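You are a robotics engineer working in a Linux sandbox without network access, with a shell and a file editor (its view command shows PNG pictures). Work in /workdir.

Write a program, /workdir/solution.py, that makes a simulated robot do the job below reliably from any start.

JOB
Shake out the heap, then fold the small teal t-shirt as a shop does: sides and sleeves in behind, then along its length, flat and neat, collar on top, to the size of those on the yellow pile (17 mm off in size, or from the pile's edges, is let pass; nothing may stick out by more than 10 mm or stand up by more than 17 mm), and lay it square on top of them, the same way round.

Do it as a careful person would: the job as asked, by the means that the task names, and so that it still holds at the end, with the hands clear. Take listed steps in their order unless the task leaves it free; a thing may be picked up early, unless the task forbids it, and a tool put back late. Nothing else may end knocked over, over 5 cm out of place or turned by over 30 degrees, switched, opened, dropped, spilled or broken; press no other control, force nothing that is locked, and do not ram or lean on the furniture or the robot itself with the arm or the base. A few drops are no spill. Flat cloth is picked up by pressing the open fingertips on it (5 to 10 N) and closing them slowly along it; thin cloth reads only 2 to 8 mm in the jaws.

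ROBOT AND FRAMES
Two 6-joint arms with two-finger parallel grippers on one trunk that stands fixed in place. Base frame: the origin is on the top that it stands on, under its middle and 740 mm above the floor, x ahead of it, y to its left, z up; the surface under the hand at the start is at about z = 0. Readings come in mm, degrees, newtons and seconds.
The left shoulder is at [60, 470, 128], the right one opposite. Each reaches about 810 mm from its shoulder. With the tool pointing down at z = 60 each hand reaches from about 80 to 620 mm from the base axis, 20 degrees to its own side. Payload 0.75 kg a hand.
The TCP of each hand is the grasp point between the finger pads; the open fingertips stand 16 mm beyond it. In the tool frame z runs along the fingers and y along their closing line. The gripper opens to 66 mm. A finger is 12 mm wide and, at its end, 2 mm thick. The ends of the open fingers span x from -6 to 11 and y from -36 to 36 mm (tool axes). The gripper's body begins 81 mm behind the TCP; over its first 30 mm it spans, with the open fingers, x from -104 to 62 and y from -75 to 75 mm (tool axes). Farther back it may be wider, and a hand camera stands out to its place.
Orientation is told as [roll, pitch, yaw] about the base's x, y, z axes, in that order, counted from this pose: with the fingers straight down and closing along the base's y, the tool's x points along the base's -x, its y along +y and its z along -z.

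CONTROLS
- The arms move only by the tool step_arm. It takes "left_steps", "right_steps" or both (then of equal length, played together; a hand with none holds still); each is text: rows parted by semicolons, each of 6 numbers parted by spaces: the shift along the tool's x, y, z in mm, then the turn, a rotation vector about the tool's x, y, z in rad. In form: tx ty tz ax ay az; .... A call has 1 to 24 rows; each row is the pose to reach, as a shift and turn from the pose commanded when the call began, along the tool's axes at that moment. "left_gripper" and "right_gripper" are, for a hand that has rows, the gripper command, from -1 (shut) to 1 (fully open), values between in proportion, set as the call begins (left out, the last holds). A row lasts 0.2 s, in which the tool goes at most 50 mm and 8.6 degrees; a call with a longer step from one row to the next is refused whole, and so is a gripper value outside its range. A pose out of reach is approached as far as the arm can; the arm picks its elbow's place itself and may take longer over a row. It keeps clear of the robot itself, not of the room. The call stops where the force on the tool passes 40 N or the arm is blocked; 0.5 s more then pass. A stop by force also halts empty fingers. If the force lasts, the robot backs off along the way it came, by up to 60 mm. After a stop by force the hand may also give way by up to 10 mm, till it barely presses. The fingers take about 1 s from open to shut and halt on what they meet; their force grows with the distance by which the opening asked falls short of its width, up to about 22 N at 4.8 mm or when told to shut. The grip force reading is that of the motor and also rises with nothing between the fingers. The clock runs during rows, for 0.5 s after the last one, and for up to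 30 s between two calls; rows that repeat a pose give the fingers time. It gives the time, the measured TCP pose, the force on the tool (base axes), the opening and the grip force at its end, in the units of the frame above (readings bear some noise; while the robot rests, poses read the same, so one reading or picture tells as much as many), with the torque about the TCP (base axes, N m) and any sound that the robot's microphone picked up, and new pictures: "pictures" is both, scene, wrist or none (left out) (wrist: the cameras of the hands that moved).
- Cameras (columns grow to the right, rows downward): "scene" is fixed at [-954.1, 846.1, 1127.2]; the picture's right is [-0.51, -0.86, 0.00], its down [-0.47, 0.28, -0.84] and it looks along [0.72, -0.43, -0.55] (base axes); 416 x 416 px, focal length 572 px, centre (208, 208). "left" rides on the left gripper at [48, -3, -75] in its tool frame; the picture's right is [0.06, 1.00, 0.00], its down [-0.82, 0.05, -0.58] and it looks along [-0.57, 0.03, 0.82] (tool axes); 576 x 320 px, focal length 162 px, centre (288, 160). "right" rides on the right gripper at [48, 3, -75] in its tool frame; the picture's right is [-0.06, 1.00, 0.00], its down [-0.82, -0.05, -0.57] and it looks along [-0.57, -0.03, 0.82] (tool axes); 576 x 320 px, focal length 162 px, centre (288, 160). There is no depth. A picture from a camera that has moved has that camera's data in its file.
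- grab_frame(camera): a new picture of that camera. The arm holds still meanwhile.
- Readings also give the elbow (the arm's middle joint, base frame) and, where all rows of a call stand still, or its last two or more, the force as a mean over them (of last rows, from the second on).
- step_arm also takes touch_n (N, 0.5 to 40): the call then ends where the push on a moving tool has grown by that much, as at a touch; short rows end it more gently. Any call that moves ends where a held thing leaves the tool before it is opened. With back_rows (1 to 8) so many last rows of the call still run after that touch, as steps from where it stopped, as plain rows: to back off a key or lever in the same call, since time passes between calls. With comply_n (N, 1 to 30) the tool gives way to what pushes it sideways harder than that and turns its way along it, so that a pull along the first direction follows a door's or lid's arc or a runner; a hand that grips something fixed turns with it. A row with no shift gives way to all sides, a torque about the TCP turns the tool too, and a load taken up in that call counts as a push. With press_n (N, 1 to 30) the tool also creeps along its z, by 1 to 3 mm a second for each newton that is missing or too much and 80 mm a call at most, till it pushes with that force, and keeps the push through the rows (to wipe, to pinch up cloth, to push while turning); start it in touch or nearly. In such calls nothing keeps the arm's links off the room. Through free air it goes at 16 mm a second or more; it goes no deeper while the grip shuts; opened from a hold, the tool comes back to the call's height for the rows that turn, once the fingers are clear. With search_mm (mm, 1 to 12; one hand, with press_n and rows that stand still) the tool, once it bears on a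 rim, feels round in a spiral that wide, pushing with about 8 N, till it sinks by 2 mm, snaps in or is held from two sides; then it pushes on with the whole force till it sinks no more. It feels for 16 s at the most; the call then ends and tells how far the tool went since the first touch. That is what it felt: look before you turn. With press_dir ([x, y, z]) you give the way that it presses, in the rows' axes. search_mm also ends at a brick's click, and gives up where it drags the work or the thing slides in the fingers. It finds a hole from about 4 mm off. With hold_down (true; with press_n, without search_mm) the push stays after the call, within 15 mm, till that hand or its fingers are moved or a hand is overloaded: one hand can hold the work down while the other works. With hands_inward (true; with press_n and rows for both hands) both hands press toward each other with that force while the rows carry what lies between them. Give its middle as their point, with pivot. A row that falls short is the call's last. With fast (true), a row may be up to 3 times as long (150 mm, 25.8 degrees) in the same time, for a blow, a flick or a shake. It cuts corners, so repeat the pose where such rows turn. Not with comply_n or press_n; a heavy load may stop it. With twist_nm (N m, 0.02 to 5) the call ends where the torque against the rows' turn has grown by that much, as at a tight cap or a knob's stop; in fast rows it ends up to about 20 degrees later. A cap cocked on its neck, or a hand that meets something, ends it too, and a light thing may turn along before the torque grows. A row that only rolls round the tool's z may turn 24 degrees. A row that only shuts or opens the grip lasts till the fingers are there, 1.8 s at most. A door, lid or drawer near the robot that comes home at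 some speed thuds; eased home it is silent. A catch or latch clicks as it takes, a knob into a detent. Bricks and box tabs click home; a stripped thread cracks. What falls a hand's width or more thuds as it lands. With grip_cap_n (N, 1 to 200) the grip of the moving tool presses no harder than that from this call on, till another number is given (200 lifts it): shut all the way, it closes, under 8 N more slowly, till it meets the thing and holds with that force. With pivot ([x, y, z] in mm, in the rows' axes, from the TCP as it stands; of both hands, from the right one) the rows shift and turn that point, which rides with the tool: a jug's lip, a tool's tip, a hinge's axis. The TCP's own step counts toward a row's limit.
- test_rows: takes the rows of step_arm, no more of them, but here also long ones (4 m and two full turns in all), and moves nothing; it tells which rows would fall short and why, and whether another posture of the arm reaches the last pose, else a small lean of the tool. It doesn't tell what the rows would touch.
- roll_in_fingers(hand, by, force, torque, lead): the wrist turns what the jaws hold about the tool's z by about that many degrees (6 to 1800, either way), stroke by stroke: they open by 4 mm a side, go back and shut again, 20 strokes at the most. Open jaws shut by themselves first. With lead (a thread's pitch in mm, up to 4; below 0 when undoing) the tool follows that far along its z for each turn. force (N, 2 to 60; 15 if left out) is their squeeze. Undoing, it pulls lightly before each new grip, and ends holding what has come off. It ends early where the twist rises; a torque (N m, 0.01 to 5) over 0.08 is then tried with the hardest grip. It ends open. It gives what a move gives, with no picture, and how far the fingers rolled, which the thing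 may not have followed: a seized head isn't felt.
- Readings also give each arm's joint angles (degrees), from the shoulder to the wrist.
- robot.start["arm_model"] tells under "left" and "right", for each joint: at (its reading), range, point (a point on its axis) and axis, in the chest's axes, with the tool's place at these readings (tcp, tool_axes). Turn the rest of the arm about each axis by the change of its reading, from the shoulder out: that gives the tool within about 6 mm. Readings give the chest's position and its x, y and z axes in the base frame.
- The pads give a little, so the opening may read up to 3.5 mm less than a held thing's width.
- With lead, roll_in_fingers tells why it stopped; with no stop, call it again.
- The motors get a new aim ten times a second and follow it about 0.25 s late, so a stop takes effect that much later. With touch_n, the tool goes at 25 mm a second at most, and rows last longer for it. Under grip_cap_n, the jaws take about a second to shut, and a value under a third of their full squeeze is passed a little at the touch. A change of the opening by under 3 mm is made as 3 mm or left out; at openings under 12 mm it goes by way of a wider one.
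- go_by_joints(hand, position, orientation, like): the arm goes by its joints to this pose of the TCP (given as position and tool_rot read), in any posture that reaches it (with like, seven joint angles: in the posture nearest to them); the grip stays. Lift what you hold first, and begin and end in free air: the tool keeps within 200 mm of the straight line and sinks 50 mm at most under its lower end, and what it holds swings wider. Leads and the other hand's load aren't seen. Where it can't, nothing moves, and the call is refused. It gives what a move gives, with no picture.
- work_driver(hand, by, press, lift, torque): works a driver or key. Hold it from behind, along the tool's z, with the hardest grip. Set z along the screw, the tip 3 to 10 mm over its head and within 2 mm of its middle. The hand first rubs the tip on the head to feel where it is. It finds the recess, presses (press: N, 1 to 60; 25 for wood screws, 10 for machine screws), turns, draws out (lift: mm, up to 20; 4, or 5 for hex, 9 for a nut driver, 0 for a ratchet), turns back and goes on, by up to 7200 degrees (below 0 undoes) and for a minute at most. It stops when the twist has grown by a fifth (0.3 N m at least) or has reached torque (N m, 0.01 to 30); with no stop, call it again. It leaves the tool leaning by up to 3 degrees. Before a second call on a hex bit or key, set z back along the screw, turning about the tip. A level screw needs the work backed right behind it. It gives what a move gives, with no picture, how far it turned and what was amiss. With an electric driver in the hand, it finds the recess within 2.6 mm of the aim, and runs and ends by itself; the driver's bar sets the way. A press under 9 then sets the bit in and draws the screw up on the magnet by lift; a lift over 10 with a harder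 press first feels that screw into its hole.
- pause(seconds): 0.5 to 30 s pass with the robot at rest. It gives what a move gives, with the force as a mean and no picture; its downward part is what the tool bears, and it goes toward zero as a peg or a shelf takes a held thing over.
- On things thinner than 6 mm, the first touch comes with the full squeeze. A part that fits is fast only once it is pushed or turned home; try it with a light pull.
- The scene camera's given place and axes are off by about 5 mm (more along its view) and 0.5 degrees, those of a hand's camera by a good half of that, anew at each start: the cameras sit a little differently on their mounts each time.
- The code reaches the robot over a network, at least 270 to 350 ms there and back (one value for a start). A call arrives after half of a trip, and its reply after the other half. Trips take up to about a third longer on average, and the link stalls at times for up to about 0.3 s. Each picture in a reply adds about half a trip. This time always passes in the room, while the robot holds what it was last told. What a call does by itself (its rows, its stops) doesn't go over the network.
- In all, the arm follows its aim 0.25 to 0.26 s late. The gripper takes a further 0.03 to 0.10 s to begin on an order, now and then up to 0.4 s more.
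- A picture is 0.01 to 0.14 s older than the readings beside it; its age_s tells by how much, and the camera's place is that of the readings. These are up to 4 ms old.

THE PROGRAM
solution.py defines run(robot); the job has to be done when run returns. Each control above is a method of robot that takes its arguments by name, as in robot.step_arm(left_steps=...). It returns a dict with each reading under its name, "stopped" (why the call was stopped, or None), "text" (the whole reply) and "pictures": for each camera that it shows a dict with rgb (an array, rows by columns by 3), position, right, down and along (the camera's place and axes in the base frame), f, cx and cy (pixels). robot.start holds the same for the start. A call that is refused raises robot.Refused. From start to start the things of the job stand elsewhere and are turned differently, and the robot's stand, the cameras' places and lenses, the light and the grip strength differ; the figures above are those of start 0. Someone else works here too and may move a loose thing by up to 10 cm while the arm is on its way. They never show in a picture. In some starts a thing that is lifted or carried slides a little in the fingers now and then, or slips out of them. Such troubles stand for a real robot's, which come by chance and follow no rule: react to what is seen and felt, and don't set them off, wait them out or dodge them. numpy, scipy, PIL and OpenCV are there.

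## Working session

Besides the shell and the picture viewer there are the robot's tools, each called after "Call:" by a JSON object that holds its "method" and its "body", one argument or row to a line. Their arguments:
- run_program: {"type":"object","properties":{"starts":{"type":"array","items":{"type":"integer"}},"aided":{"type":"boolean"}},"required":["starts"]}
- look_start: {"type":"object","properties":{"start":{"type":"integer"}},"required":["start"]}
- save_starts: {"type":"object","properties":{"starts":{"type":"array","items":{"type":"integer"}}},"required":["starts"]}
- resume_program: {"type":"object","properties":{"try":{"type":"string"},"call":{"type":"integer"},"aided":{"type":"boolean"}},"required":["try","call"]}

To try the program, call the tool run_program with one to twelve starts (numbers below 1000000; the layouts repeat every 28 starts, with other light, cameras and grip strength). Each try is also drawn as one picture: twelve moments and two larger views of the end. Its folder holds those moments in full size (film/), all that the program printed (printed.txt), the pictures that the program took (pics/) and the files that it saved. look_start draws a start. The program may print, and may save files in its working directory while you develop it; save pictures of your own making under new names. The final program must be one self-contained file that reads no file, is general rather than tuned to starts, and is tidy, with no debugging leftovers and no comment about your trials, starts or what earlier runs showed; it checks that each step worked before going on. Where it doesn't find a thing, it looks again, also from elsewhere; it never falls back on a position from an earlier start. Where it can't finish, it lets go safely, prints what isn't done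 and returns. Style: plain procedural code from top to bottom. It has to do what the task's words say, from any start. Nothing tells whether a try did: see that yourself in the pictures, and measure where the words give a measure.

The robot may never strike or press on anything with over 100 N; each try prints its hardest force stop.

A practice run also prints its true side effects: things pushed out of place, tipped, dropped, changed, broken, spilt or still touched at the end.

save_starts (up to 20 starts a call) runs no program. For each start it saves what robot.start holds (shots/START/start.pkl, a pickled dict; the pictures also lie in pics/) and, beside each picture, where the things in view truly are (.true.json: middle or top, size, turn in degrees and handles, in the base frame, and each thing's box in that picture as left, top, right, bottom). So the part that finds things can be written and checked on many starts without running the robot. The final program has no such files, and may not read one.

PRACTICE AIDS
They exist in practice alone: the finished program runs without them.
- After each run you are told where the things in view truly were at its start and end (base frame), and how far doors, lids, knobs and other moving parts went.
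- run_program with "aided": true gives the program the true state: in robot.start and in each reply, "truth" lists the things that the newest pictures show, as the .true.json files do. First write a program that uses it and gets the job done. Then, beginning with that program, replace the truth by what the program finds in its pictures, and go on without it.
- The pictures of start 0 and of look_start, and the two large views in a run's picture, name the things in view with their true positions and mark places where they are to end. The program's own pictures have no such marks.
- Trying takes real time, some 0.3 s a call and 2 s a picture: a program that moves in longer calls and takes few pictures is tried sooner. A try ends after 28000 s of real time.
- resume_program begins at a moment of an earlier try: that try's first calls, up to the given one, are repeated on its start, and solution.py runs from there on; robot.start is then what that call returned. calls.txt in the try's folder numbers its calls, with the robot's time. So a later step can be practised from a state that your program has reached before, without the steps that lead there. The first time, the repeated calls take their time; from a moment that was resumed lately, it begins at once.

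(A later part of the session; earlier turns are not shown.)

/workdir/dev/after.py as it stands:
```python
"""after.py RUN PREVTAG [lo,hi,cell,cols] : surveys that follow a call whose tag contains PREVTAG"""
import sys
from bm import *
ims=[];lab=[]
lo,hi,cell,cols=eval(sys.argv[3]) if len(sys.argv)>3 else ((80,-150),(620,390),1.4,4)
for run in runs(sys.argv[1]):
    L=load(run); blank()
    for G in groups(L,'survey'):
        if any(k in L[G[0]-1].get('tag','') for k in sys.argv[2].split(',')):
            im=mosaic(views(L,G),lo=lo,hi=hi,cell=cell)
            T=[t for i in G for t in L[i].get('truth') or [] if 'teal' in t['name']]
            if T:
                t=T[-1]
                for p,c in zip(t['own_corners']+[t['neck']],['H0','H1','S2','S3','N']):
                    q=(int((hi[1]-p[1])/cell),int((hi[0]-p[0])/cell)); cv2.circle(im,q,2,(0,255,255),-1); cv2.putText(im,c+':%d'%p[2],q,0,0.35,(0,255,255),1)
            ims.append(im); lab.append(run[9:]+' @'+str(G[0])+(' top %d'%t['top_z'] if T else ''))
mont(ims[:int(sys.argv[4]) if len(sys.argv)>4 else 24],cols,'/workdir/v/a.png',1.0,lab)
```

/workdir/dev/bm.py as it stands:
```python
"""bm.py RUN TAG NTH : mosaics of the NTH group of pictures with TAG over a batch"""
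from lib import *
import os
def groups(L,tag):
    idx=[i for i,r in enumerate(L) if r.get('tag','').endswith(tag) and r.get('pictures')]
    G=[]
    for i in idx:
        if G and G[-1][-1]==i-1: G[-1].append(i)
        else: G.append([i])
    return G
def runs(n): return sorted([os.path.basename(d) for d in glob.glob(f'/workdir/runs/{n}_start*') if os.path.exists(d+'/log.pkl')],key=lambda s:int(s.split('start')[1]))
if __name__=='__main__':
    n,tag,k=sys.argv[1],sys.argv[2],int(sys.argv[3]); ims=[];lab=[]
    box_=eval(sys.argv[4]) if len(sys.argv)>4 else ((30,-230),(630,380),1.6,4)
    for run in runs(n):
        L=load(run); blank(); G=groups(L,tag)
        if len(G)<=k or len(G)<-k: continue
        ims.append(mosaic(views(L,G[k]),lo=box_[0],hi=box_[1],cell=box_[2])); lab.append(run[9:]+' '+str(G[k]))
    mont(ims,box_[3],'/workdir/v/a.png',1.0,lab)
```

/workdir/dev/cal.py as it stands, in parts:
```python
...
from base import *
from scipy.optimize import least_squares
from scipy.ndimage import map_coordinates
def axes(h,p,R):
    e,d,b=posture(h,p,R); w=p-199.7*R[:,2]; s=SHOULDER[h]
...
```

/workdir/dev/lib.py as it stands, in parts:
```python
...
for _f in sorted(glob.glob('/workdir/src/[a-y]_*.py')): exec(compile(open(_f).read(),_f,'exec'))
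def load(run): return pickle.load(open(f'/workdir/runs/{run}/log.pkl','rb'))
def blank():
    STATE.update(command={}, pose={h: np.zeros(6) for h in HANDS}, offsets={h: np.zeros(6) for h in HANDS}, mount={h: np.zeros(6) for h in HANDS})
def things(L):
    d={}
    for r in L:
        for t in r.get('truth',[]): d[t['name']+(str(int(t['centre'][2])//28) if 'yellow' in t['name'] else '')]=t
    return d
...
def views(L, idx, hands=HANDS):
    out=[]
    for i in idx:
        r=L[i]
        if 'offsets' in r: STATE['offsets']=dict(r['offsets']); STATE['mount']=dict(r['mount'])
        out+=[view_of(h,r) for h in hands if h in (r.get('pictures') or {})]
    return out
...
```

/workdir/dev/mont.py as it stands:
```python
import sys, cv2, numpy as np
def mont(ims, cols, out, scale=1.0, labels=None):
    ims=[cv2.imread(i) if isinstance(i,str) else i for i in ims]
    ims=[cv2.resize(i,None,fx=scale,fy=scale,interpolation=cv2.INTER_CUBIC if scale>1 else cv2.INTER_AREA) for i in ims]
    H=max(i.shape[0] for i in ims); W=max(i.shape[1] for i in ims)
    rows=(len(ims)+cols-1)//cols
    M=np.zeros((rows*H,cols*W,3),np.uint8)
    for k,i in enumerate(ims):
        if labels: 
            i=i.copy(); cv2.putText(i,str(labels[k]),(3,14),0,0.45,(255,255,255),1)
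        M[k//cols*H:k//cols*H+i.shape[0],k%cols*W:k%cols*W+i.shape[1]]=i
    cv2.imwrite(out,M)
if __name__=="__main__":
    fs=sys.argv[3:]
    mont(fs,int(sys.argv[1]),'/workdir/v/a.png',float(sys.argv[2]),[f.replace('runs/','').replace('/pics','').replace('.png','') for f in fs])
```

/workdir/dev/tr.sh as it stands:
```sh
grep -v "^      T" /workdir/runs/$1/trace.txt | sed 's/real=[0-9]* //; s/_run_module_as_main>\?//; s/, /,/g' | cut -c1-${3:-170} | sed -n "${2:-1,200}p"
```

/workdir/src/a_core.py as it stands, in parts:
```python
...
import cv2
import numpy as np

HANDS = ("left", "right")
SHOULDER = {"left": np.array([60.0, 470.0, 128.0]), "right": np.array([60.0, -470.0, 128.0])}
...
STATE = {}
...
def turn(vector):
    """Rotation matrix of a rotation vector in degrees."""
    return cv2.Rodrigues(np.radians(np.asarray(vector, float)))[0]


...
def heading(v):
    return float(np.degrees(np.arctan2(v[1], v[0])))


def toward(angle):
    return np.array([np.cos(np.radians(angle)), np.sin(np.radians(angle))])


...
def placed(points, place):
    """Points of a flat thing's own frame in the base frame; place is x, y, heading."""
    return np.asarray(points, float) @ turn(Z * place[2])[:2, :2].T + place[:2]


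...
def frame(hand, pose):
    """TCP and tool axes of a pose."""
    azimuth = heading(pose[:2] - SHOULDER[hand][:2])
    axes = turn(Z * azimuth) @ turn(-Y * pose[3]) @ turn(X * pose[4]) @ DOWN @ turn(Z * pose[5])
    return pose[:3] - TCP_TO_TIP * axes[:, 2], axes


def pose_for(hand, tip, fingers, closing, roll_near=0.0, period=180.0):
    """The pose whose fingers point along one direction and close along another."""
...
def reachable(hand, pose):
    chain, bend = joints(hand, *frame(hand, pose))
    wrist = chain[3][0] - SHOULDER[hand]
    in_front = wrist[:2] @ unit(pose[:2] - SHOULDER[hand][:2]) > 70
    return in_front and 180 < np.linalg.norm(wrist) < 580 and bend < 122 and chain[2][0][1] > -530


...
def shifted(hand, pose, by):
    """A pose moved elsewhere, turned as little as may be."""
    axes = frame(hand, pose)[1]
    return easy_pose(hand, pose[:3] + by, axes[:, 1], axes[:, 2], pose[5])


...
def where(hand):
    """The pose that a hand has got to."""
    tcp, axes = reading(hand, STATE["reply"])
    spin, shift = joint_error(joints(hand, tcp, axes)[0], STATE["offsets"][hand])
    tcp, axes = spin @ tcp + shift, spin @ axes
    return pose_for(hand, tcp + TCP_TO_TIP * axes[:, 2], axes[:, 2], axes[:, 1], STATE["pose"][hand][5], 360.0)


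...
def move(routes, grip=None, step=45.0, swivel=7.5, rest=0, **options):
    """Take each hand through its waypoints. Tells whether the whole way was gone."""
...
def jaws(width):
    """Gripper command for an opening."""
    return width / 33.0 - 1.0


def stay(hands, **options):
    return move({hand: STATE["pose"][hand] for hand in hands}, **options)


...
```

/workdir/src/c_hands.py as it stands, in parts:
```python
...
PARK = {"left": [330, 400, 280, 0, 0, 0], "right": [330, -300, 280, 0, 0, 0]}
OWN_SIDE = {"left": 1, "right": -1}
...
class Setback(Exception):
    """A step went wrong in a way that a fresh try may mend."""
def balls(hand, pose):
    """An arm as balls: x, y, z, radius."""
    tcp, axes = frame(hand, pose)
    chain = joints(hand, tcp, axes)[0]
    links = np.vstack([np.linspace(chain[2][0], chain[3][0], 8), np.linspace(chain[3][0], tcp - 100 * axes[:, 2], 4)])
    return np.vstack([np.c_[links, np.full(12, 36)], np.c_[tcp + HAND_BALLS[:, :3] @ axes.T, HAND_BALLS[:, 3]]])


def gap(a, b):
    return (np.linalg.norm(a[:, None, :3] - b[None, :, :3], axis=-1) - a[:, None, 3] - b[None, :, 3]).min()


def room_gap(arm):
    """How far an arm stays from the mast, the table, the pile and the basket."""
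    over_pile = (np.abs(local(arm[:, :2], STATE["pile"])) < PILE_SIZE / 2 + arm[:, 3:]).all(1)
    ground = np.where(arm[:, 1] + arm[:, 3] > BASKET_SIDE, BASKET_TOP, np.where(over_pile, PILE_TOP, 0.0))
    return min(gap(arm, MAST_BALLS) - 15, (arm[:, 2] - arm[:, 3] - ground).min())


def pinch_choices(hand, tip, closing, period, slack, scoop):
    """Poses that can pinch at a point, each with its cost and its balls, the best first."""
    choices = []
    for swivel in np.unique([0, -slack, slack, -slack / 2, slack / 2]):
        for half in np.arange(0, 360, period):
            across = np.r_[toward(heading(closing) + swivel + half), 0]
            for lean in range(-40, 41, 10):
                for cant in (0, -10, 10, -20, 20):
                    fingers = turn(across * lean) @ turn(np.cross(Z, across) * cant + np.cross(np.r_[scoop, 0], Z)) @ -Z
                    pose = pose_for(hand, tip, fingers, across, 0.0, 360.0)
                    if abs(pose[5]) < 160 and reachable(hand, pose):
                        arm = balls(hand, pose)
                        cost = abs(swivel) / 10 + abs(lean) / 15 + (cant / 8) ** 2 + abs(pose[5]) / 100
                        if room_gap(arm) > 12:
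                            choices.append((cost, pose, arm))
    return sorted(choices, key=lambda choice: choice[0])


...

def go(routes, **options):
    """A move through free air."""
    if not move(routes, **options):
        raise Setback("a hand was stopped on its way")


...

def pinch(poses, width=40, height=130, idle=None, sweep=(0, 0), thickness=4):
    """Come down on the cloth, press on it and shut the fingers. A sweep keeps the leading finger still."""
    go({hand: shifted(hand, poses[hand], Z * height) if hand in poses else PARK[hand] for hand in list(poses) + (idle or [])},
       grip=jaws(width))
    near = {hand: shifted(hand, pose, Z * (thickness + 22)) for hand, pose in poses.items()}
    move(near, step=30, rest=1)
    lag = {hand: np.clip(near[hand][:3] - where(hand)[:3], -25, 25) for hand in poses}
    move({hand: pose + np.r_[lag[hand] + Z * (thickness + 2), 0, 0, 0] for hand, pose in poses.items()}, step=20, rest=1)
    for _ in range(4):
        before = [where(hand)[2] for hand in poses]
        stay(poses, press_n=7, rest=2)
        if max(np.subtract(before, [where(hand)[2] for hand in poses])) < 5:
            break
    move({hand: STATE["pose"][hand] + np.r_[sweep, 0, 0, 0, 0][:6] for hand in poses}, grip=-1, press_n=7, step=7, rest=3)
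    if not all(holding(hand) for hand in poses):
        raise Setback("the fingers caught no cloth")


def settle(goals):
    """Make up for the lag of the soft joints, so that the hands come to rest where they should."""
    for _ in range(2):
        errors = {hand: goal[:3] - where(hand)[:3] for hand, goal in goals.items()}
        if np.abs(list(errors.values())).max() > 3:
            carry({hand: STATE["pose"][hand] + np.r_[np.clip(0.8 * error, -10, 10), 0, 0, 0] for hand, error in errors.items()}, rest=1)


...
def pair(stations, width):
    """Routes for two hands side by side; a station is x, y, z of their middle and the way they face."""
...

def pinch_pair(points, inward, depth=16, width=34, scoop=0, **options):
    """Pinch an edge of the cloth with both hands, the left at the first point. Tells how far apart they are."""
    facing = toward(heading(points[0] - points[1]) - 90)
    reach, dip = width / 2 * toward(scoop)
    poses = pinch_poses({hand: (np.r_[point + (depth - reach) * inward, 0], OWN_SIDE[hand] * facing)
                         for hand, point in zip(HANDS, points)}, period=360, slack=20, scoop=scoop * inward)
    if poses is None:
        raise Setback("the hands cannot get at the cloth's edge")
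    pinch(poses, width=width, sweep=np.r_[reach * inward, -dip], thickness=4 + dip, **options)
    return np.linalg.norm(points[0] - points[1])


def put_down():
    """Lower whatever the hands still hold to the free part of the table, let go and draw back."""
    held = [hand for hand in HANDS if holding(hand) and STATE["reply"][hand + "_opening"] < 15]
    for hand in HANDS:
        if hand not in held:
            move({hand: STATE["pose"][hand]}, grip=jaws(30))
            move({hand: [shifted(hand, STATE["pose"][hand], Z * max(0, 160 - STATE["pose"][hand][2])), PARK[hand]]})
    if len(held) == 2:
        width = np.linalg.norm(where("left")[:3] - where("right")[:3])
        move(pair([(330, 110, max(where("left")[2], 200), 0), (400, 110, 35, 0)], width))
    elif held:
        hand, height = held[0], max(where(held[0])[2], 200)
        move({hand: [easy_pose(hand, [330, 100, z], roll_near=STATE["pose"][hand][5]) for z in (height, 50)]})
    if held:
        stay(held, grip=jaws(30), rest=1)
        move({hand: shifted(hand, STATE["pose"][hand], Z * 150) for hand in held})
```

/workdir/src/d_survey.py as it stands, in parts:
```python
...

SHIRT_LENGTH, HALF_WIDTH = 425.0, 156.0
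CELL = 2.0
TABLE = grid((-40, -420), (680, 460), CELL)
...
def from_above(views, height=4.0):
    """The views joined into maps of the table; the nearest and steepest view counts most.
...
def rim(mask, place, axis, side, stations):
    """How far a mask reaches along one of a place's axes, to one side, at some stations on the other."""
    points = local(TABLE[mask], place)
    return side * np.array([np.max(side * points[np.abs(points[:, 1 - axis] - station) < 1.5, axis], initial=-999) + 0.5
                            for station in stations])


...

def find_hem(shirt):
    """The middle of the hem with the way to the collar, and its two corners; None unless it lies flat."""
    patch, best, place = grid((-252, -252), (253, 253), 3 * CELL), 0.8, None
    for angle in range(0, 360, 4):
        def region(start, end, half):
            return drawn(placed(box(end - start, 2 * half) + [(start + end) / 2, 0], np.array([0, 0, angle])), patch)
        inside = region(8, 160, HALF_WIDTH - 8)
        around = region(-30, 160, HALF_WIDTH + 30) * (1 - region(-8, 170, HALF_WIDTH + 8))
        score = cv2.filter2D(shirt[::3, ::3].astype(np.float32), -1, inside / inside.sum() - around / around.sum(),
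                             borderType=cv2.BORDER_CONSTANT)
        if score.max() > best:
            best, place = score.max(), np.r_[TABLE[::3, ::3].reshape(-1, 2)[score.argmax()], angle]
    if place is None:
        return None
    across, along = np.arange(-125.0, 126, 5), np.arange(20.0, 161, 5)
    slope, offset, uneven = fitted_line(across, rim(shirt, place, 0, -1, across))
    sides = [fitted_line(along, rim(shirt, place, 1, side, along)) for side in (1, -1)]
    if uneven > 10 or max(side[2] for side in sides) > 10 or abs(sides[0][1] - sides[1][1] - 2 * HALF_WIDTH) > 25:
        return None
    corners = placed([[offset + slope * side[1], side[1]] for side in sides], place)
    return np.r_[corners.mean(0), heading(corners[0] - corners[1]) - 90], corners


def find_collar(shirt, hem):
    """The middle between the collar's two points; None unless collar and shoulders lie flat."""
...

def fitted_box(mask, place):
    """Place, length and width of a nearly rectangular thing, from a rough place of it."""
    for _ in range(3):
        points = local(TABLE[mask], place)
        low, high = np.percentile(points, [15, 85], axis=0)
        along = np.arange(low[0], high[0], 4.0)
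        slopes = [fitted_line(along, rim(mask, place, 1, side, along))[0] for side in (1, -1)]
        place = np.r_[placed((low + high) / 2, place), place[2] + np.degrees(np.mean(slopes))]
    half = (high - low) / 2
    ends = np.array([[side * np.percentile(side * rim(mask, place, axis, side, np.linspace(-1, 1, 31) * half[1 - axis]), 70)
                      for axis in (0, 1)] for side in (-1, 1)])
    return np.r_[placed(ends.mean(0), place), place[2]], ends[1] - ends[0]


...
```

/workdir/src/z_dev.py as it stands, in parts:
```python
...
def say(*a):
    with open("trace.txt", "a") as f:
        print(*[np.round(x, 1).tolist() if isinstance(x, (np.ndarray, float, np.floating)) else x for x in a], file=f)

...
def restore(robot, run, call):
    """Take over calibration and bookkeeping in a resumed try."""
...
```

Call:
{"method": "resume_program", "body": {
  "try": "015_start1",
  "call": 65,
  "aided": true
}}

```text
start 1: the program ran to its end; ended at 368 s after 64 calls; force stops 0; side effects: none; picture: runs/018_start1/film.png
truly, at the start (base frame, mm): small teal t-shirt middle [140.0, 148.0, 37.0], its own corners (two of the hem, then the upper outer ends) [[147.0, 81.0, 1.0], [138.0, 139.0, 2.0], [247.0, 182.0, 1.0], [66.0, 93.0, 1.0]], the middle of its top edge [163.0, 191.0, 7.0], 18% lying open; washing basket middle [345.0, 474.0, 45.0], turned 177.0 degrees; folded yellow t-shirt middle [99.0, -222.0, 39.0], turned -83.0 degrees; folded yellow t-shirt middle [99.0, -215.0, 18.0], turned -86.0 degrees; right ironing board middle [96.0, -220.0, 4.0], turned -84.0 degrees
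truly, at the end (base frame, mm): small teal t-shirt middle [337.0, 103.0, 3.0], its own corners (two of the hem, then the upper outer ends) [[585.0, 227.0, 5.0], [539.0, -86.0, 3.0], [191.0, -117.0, 16.0], [274.0, 335.0, 11.0]], the middle of its top edge [145.0, 130.0, 2.0], 99% lying open; washing basket middle [345.0, 474.0, 45.0], turned 177.0 degrees
```

```bash
cd /workdir; dev/tr.sh 018_start1 | grep -v "^\[" ;  dev/tr.sh 018_start1 | grep "STOP\|gaps\|reach"; python dev/seq.py 018_start1 "((90,-150),(630,390),1.4,4)"
```

```text
collar 430.3 4.7 10
PTS [[386.3,-150.0],[386.1,150.0]] [562.1,63.7,173.4]
collar 436.6 4.1 10
PTS [[384.5,-175.0],[374.8,175.0]] [586.1,87.2,175.8]
collar 435.8 4.5 6
PTS [[368.5,-200.0],[367.4,200.0]] [567.6,74.1,171.8]
collar 433.8 4.6 2
PTS [[379.8,-175.0],[378.0,175.0]] [553.7,66.6,172.1]
[43]  t=310.6 l:[226,317,14,0,-1,55] F[4,-4,-1] o2.0 g31 r:[173,-78,14,0,0,-8] F[0,0,2] o2.2 g31 !!gaps 184 7 47 
[44] let_go t=312.2 l:[225,317,13,0,-1,55] F[4,-4,-1] o23.9 g0 r:[174,-79,12,0,0,-8] F[0,-1,1] o24.2 g0 !!gaps 184 7 46 
```

View /workdir/v/a.png

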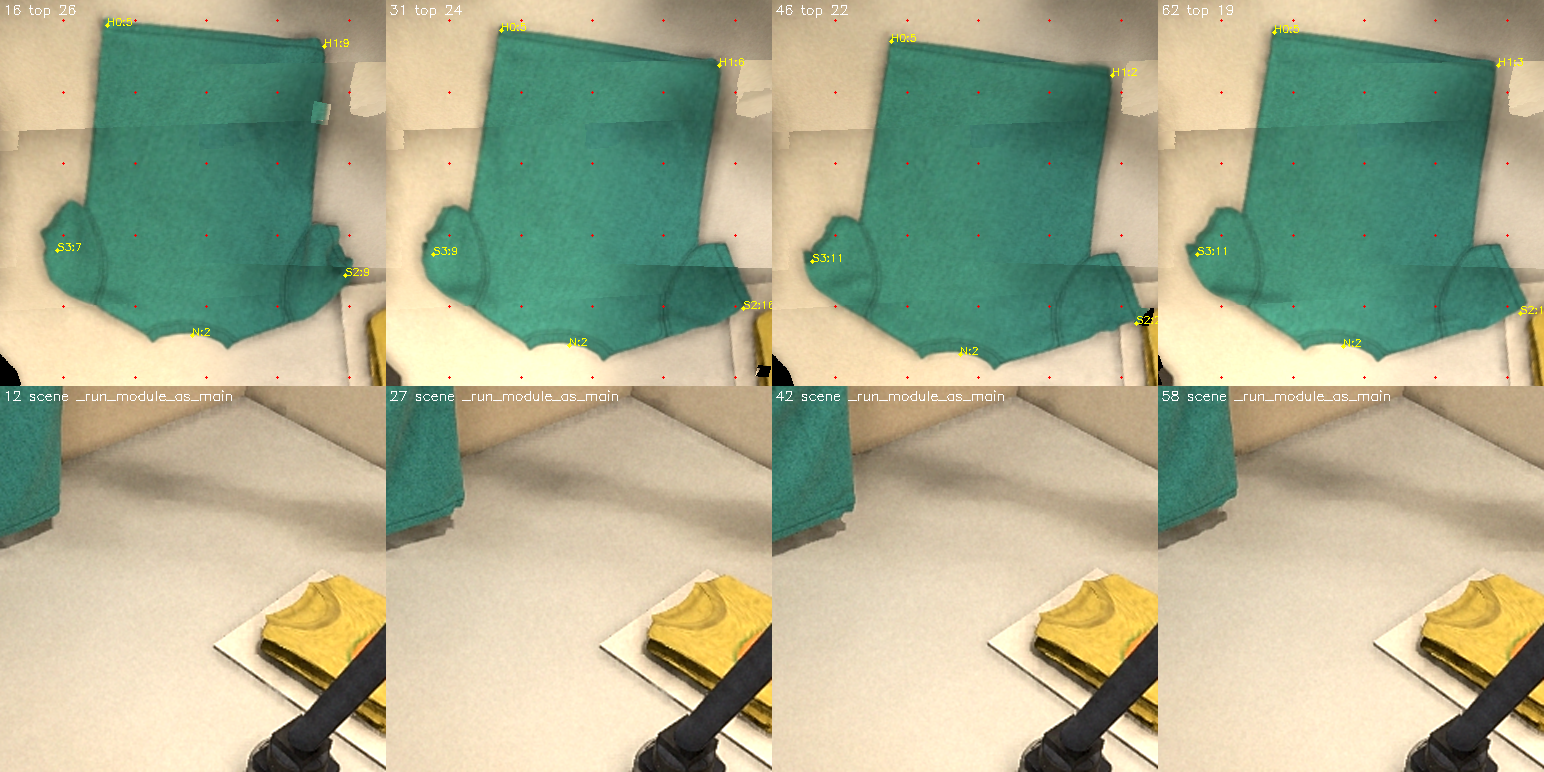

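```bash
cd /workdir
ls shots | tr '\n' ' '; cat > /tmp/f.py <<'E'
import sys,json; sys.path.insert(0,'/workdir/dev')
from bm import *
B=[]
for run in runs('015')+runs('014')+runs('009'):
    T=things(load(run)); b=T.get('washing basket')
    if b: B.append(np.r_[b['centre'],b['size'],b.get('turn',b.get('yaw',0))] if 'size' in b else b)
print(b); print(np.unique(np.array(B).round(),axis=0))
print(np.load('dev/piles.npy').round())
L=load('018_start1'); blank()
for G in groups(L,'survey')[2:]:
    s=from_above(views(L,G))['shirt']; hem,c=find_hem(s); say=lambda *a:0
    col=find_collar(s,hem); ax=np.r_[hem[:2],heading(col-hem[:2])]
    ys=np.arange(0,250,10.); print('top R',rim(s,ax,0,1,ys).round()); print('top L',rim(s,ax,0,1,-ys).round())
    xs=np.arange(0,400,15.); print('side R',rim(s,ax,1,1,xs).round()); print('side L',rim(s,ax,1,-1,xs).round())
E
sed -i 's/^def load/say=lambda *a:None\ndef load/' dev/lib.py; python /tmp/f.py
```

```text
0 1 10 11 12 13 14 15 16 17 18 19 2 20 21 22 23 24 25 26 27 28 29 3 4 5 6 7 8 9 {'name': 'washing basket', 'centre': [321.0, 522.0, 45.0], 'size': [300.0, 146.0, 90.0], 'yaw': -177.0, 'tilt': 0, 'foot_top_z': [0.0, 90.0]}
[[ 321.  522.   45.  300.  146.   90. -177.]
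 [ 322.  439.   45.  300.  146.   90. -178.]
 [ 325.  495.   45.  300.  146.   90.  179.]
 [ 327.  503.   45.  300.  146.   90. -173.]
 [ 331.  469.   45.  300.  146.   90. -170.]
 [ 337.  509.   45.  300.  146.   90. -174.]
 [ 337.  538.   45.  300.  146.   90.  177.]
 [ 340.  458.   45.  300.  146.   90.  158.]
 [ 344.  456.   45.  300.  146.   90.  180.]
 [ 345.  474.   45.  300.  146.   90.  177.]
 [ 349.  539.   45.  300.  146.   90.  179.]
 [ 362.  499.   45.  300.  146.   90. -171.]
 [ 363.  459.   45.  300.  146.   90. -166.]
 [ 380.  491.   45.  300.  146.   90. -179.]
 [ 403.  508.   45.  300.  146.   90.  163.]
 [ 405.  506.   45.  300.  146.   90. -165.]
 [ 416.  521.   45.  300.  146.   90.  166.]
 [ 416.  529.   45.  300.  146.   90. -178.]
 [ 494.  660.  -94.  300.  146.   90.  177.]]
[[ 185. -220.    1.]
 [  99. -222.    7.]
 [  96. -226.  -17.]
 [ 199. -222.   -4.]
 [ 180. -235.   -5.]
 [ 169. -223.   -9.]
 [ 173. -224.  -19.]
 [ 151. -231.    6.]
 [ 151. -251.  -19.]
 [ 128. -250.   -9.]
 [ 130. -244.   -5.]
 [ 152. -234.  -13.]
 [ 189. -228.  -16.]
 [ 184. -202.   -3.]
 [ 161. -192.   -1.]
 [ 115. -235.    5.]
 [ 138. -254.   -8.]
 [ 174. -232.  -14.]
 [ 201. -246.  -11.]
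 [ 195. -176.    1.]
 [ 138. -239.   -8.]
 [ 158. -223.  -14.]
 [ 152. -230.  -21.]
 [  87. -221.   17.]
 [ 178. -225.    4.]
 [ 167. -223.    8.]
 [ 151. -212.    9.]]
top R [423. 423. 424. 426. 431. 438. 434. 427. 421. 418. 412. 409. 405. 398. 392. 389. 385. 378. 374. 371. 367. 362. 354. 343. 331.]
top L [ 423.  422.  426.  429.  430.  436.  433.  425.  422.  417.  413.  408.  404.  397.  392.  392.  387.  385.  380.  373.  368.  360.  333. -998. -998.]
side R [146. 154. 156. 159. 159. 157. 157. 157. 157. 156. 156. 156. 156. 156. 157. 157. 159. 199. 208. 218. 228. 238. 240. 228. 212. 180. 148.]
side L [-156. -158. -158. -160. -160. -159. -159. -161. -161. -161. -161. -160. -162. -160. -162. -162. -162. -184. -204. -208. -216. -219. -219. -215. -209. -189. -154.]
top R [420. 423. 423. 426. 431. 438. 428. 425. 419. 416. 412. 407. 402. 398. 393. 389. 384. 379. 373. 366. 362. 361. 352. 346. 345.]
top L [ 420.  422.  423.  424.  428.  433.  434.  426.  421.  417.  412.  407.  404.  398.  393.  388.  386.  381.  378.  372.  369.  362.  356.  343. -998.]
side R [149. 155. 157. 157. 157. 157. 157. 157. 159. 157. 155. 157. 157. 157. 157. 158. 158. 198. 206. 220. 226. 234. 251. 244. 210. 176. 152.]
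side L [-159. -160. -159. -159. -159. -161. -161. -161. -163. -161. -163. -163. -163. -165. -165. -165. -165. -193. -211. -213. -225. -237. -233. -227. -215. -184. -148.]
top R [423. 424. 426. 429. 434. 439. 429. 426. 423. 417. 412. 408. 403. 398. 392. 389. 386. 380. 379. 375. 370. 361. 353. 346. 336.]
top L [423. 423. 424. 425. 429. 434. 435. 429. 422. 417. 414. 408. 405. 398. 392. 387. 386. 384. 381. 378. 374. 367. 354. 341. 322.]
side R [ 87. 156. 156. 158. 156. 158. 158. 156. 158. 156. 156. 156. 156. 156. 156. 156. 156. 158. 204. 213. 223. 235. 241. 231. 211. 190. 148.]
side L [-160. -160. -160. -160. -162. -162. -162. -164. -164. -164. -164. -164. -166. -164. -166. -166. -168. -188. -210. -214. -224. -238. -235. -228. -218. -198. -144.]
```

```bash
cd /workdir && python - <<'E'
p='src/a_core.py'; s=open(p).read()
s=s.replace("import numpy as np\n","import numpy as np\nfrom scipy.optimize import least_squares\n")
open(p,'w').write(s)

p='src/c_hands.py'; s=open(p).read()
a=s.index('def pinch_choices'); b=s.index('def go(routes')
s=s[:a]+'''def pinch_choices(hand, grip, scoop, slack):
    """Poses that can pinch at a grip, each with its cost and its balls, the best first.

    The finger outside the cloth's edge should be the lower one, so that it gets all layers.
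    """
    choices = []
    for swivel in np.unique([0, -slack, slack, -slack / 2, slack / 2]):
        inward = np.r_[toward(heading(grip["inward"]) + swivel), 0]
        for sense in grip.get("senses", (1, -1)):
            for lean in range(-45, 46, 9):
                for cant in scoop + np.array([0, 8, -6, 16, 24, -14]):
                    fingers = turn(inward * lean) @ turn(np.cross(inward, Z) * cant) @ -Z
                    pose = pose_for(hand, np.r_[grip["point"] - 10 * inward[:2], 0], fingers, sense * inward, 0.0, 360.0)
                    rolls = np.abs([pose[5], pose[5] - grip.get("spin", 0)])
                    if rolls.max() < 155 and reachable(hand, pose):
                        arm = balls(hand, pose)
                        cost = abs(swivel) / 10 + abs(lean) / 18 + abs(cant - scoop) / 8 + 5 * (cant < -2) + rolls.mean() / 100
                        if room_gap(arm) > 8:
                            choices.append((cost, pose, arm))
    return sorted(choices, key=lambda choice: choice[0])


def pinch_poses(grips, scoop=6, slack=15):
    """Poses for the grips of one or two hands that keep them apart, or None."""
    choices = [pinch_choices(hand, grip, scoop, slack)[:80] for hand, grip in grips.items()]
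    if len(choices) == 1:
        teams = [(choice,) for choice in choices[0]]
    else:
        teams = sorted(((a, b) for a in choices[0] for b in choices[1]), key=lambda team: team[0][0] + team[1][0])
    for team in teams:
        if len(team) == 1 or gap(team[0][2], team[1][2]) > 20:
            return {hand: choice[1] for hand, choice in zip(grips, team)}
    return None


def holding(hand):
    return 0.6 < STATE["reply"][hand + "_opening"] < 15


'''+s[b:]
a=s.index('def pinch(poses'); b=s.index('def settle')
s=s[:a]+'''def pinch(options, width=36, scoop=6, slack=15):
    """Press on the cloth and shut the fingers, at the first set of grips that the hands can get at.

    A grip is the point where the fingers are to meet and the way from the cloth's edge inward.
    The inner finger stays where it is while the outer one sweeps the edge up to it.
    """
    for grips in options:
        poses = pinch_poses(grips, scoop, slack)
        if poses:
            break
    else:
        raise Setback("the hands cannot get at the cloth")
    sweeps = {}
    for hand, grip in grips.items():
        closing = frame(hand, poses[hand])[1][:, 1] * width / 2
        sweeps[hand] = np.r_[closing[:2] * np.sign(closing[:2] @ grip["inward"]), -abs(closing[2]), 0, 0, 0]
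        poses[hand] = np.r_[grip["point"], 0, poses[hand][3:]] - sweeps[hand]
    idle = {hand: PARK[hand] for hand in HANDS if hand not in grips and not holding(hand)}
    go({hand: shifted(hand, pose, Z * 130) for hand, pose in poses.items()} | idle, grip=jaws(width))
    near = {hand: shifted(hand, pose, Z * 30) for hand, pose in poses.items()}
    move(near, step=30, rest=1)
    lag = {hand: np.clip(near[hand][:3] - where(hand)[:3], -25, 25) for hand in poses}
    move({hand: pose + np.r_[lag[hand] + 8 * Z, 0, 0, 0] for hand, pose in poses.items()}, step=20, rest=1)
    for _ in range(4):
        before = [where(hand)[2] for hand in poses]
        stay(poses, press_n=7, rest=2)
        if max(np.subtract(before, [where(hand)[2] for hand in poses])) < 5:
            break
    move({hand: STATE["pose"][hand] + sweeps[hand] for hand in poses}, grip=-1, press_n=7, step=7, rest=3)
    if not all(holding(hand) for hand in poses):
        raise Setback("the fingers caught no cloth")
    return grips


'''+s[b:]
a=s.index('def pinch_pair'); b=s.index('def put_down')
s=s[:a]+'''def pair_grips(points, inward):
    """Grips for two hands side by side, the left at the first point."""
    ahead = np.sign(toward(heading(points[0] - points[1]) - 90) @ inward)
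    return {hand: {"point": point, "inward": inward, "senses": [OWN_SIDE[hand] * ahead]} for hand, point in zip(HANDS, points)}


def held_at():
    """The middle between the hands, and how far apart they are."""
    left, right = (where(hand)[:2] for hand in HANDS)
    return (left + right) / 2, np.linalg.norm(left - right)


'''+s[b:]
s=s.replace('''    held = [hand for hand in HANDS if holding(hand) and STATE["reply"][hand + "_opening"] < 15]''','''    held = [hand for hand in HANDS if holding(hand)]''')
s=s.replace('''        width = np.linalg.norm(where("left")[:3] - where("right")[:3])
        move(pair([(330, 110, max(where("left")[2], 200), 0), (400, 110, 35, 0)], width))''','''        move(pair([(330, 110, max(where("left")[2], 200), 0), (400, 110, 35, 0)], held_at()[1]))''')
open(p,'w').write(s)

p='src/d_survey.py'; s=open(p).read()
s=s.replace('''SHIRT_LENGTH, HALF_WIDTH = 425.0, 156.0
''','''HALF_SHIRT = np.array([[14, 0], [9, 38], [0, 52], [16, 78], [39, 131], [76, 212], [102, 243], [185, 198], [189, 158],
                       [437, 158], [437, 0]], float)
SHIRT_LENGTH, HALF_WIDTH = HALF_SHIRT[-2]
''')
a=s.index('def find_hem'); b=s.index('def fitted_box')
s=s[:a]+'''def outline():
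    """Points all round the flat shirt in its own frame, whose x runs from the collar to the hem."""
    half = np.vstack([np.linspace(a, b, int(np.linalg.norm(b - a) / 6), endpoint=False) for a, b in zip(HALF_SHIRT, HALF_SHIRT[1:])])
    return np.vstack([half, half * [1, -1]])


def depth_in(mask):
    """A function that tells how far points lie inside a mask."""
    inside, outside = (cv2.distanceTransform(part.astype(np.uint8), cv2.DIST_L2, 5) for part in (mask, ~mask))
    depth = CELL * (inside - outside - mask + 0.5)
    return lambda points: map_coordinates(depth, (points - TABLE[0, 0]).T / CELL, order=1, cval=-99.0)


def fitted_outline(depth, points, place):
    """The place near a rough one where points lie best on a mask's edge, and how far each is off."""
    fit = least_squares(lambda place: depth(placed(points, place)), place, loss="cauchy", f_scale=3.0)
    return fit.x, np.abs(fit.fun)


def find_shoulders(shirt):
    """The shirt's place as its collar and shoulders tell it; None unless they lie flat and free."""
    depth, points = depth_in(shirt), outline()
    points = points[points[:, 0] < 45]
    contours = cv2.findContours(shirt.astype(np.uint8), cv2.RETR_EXTERNAL, cv2.CHAIN_APPROX_NONE)[0]
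    edge = TABLE[tuple(max(contours, key=len)[:, 0, ::-1].T)]
    places = []
    for k, right in enumerate(edge):
        onward = np.roll(edge, k * -1, 0)[::-1]
        left = onward[np.argmax(np.linalg.norm(onward - right, axis=1) > 2 * HALF_SHIRT[4, 1])]
        angle = heading(left - right) - 90
        places.append(np.r_[(left + right) / 2 - HALF_SHIRT[4, 0] * toward(angle), angle])
    place, errors = fitted_outline(depth, points, min(places, key=lambda place: np.mean(depth(placed(points, place)) ** 2)))
    say("shoulders", place, np.sqrt(np.mean(errors ** 2)))
    return place if np.sqrt(np.mean(errors ** 2)) < 3 else None


def grip_on(mask, place, point, outward, depth):
    """A grip on the cloth's edge near a point of a place's frame; outward is an angle in that frame."""
    spot = np.r_[placed(point, place), place[2] + outward]
    return {"point": placed([np.median(rim(mask, spot, 0, 1, [-4, 0, 4])) - depth, 0], spot), "inward": -toward(spot[2])}


'''+s[b:]
open(p,'w').write(s)
p='src/a_core.py'; s=open(p).read()
s=s.replace("from scipy.optimize","from scipy.ndimage import map_coordinates\nfrom scipy.optimize")
open(p,'w').write(s)
E
cat > /tmp/f.py <<'E'
import sys; sys.path.insert(0,'/workdir/dev')
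from bm import *
import lib
for run in runs('015')+runs('018'):
    L=load(run); blank(); print(run[9:],end=': ')
    for G in groups(L,'survey'):
        s=from_above(views(L,G))['shirt']; res=[]
        lib.say=lambda *a:res.append(a)
        t0=time.time(); find_shoulders(s); dt=time.time()-t0
        t=[t for i in G for t in L[i].get('truth') or [] if 'teal' in t['name']][-1]
        prev=L[G[0]-1]['tag'].split('>'); prev=prev[1][0] if len(prev)>1 else '-'
        print(f"{prev}{res[0][2]:.1f}/{np.linalg.norm(placed([14,0],res[0][1])-t['neck'][:2]):.0f}",end=' ')
    print('%.2f'%dt)
E
python /tmp/f.py
```

```text
0: -16.8/51 o8.1/272 l1.1/3 0.11
1: -14.9/22 o7.7/119 l0.9/3 t1.8/5 t7.5/314 l14.2/137 0.04
2: -17.9/20 o1.0/5 o1.2/4 o1.4/4 o1.0/4 0.06
3: -33.8/25 o3.7/113 o3.5/107 p3.5/104 o2.3/7 0.08
9: -20.4/20 o8.4/295 l1.5/2 l3.0/12 p1.7/2 0.07
10: -13.9/21 o1.5/1 o1.1/4 o1.4/2 p5.0/192 0.05
13: -18.6/25 o8.2/288 p6.2/232 l2.4/8 p2.5/8 0.08
15: -35.4/48 o8.7/196 l5.7/5 t6.3/6 t5.8/300 l19.2/72 0.05
16: -13.5/20 o4.8/130 o1.3/2 p5.9/107 o8.7/234 0.07
19: -12.5/68 o8.2/266 l5.0/108 p4.9/106 o6.9/327 0.08
20: -24.4/32 o9.2/236 p4.6/189 o8.5/320 l3.4/3 0.07
24: -32.3/60 o1.5/5 o1.1/6 p9.4/245 o4.8/62 0.09
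1: Traceback (most recent call last):
  File "/tmp/f.py", line 11, in <module>
    prev=L[G[0]-1]['tag'].split('>'); prev=prev[1][0] if len(prev)>1 else '-'
         ~~~~~~~~~^^^^^^^
KeyError: 'tag'
```

```bash
cd /workdir && ls src dev && wc -l src/*.py
```

```text
dev:
after.py
base.py
bm.py
cal.py
cal0.py
cal2.py
cal_0.pkl
cal_1.pkl
cal_2.pkl
cal_3.pkl
cal_4.pkl
cal_6.pkl
calfull.pkl
e1.py
e2.py
e3.py
e4.py
ev.py
fake.py
lag.py
lib.py
mont.py
mos.py
piles.npy
pinches.py
seq.py
t1.py
t2.py
t3.py
tr.sh
vw.py
x1.py
x2.py
x3.py
x4.py
x5.py
x6.py
x7.py
xlib.py

src:
a_core.py
b_see.py
c_hands.py
d_survey.py
e_spread.py
f_fold.py
z_dev.py
  255 src/a_core.py
  191 src/b_see.py
  199 src/c_hands.py
  171 src/d_survey.py
  126 src/e_spread.py
   98 src/f_fold.py
   67 src/z_dev.py
 1107 total
```

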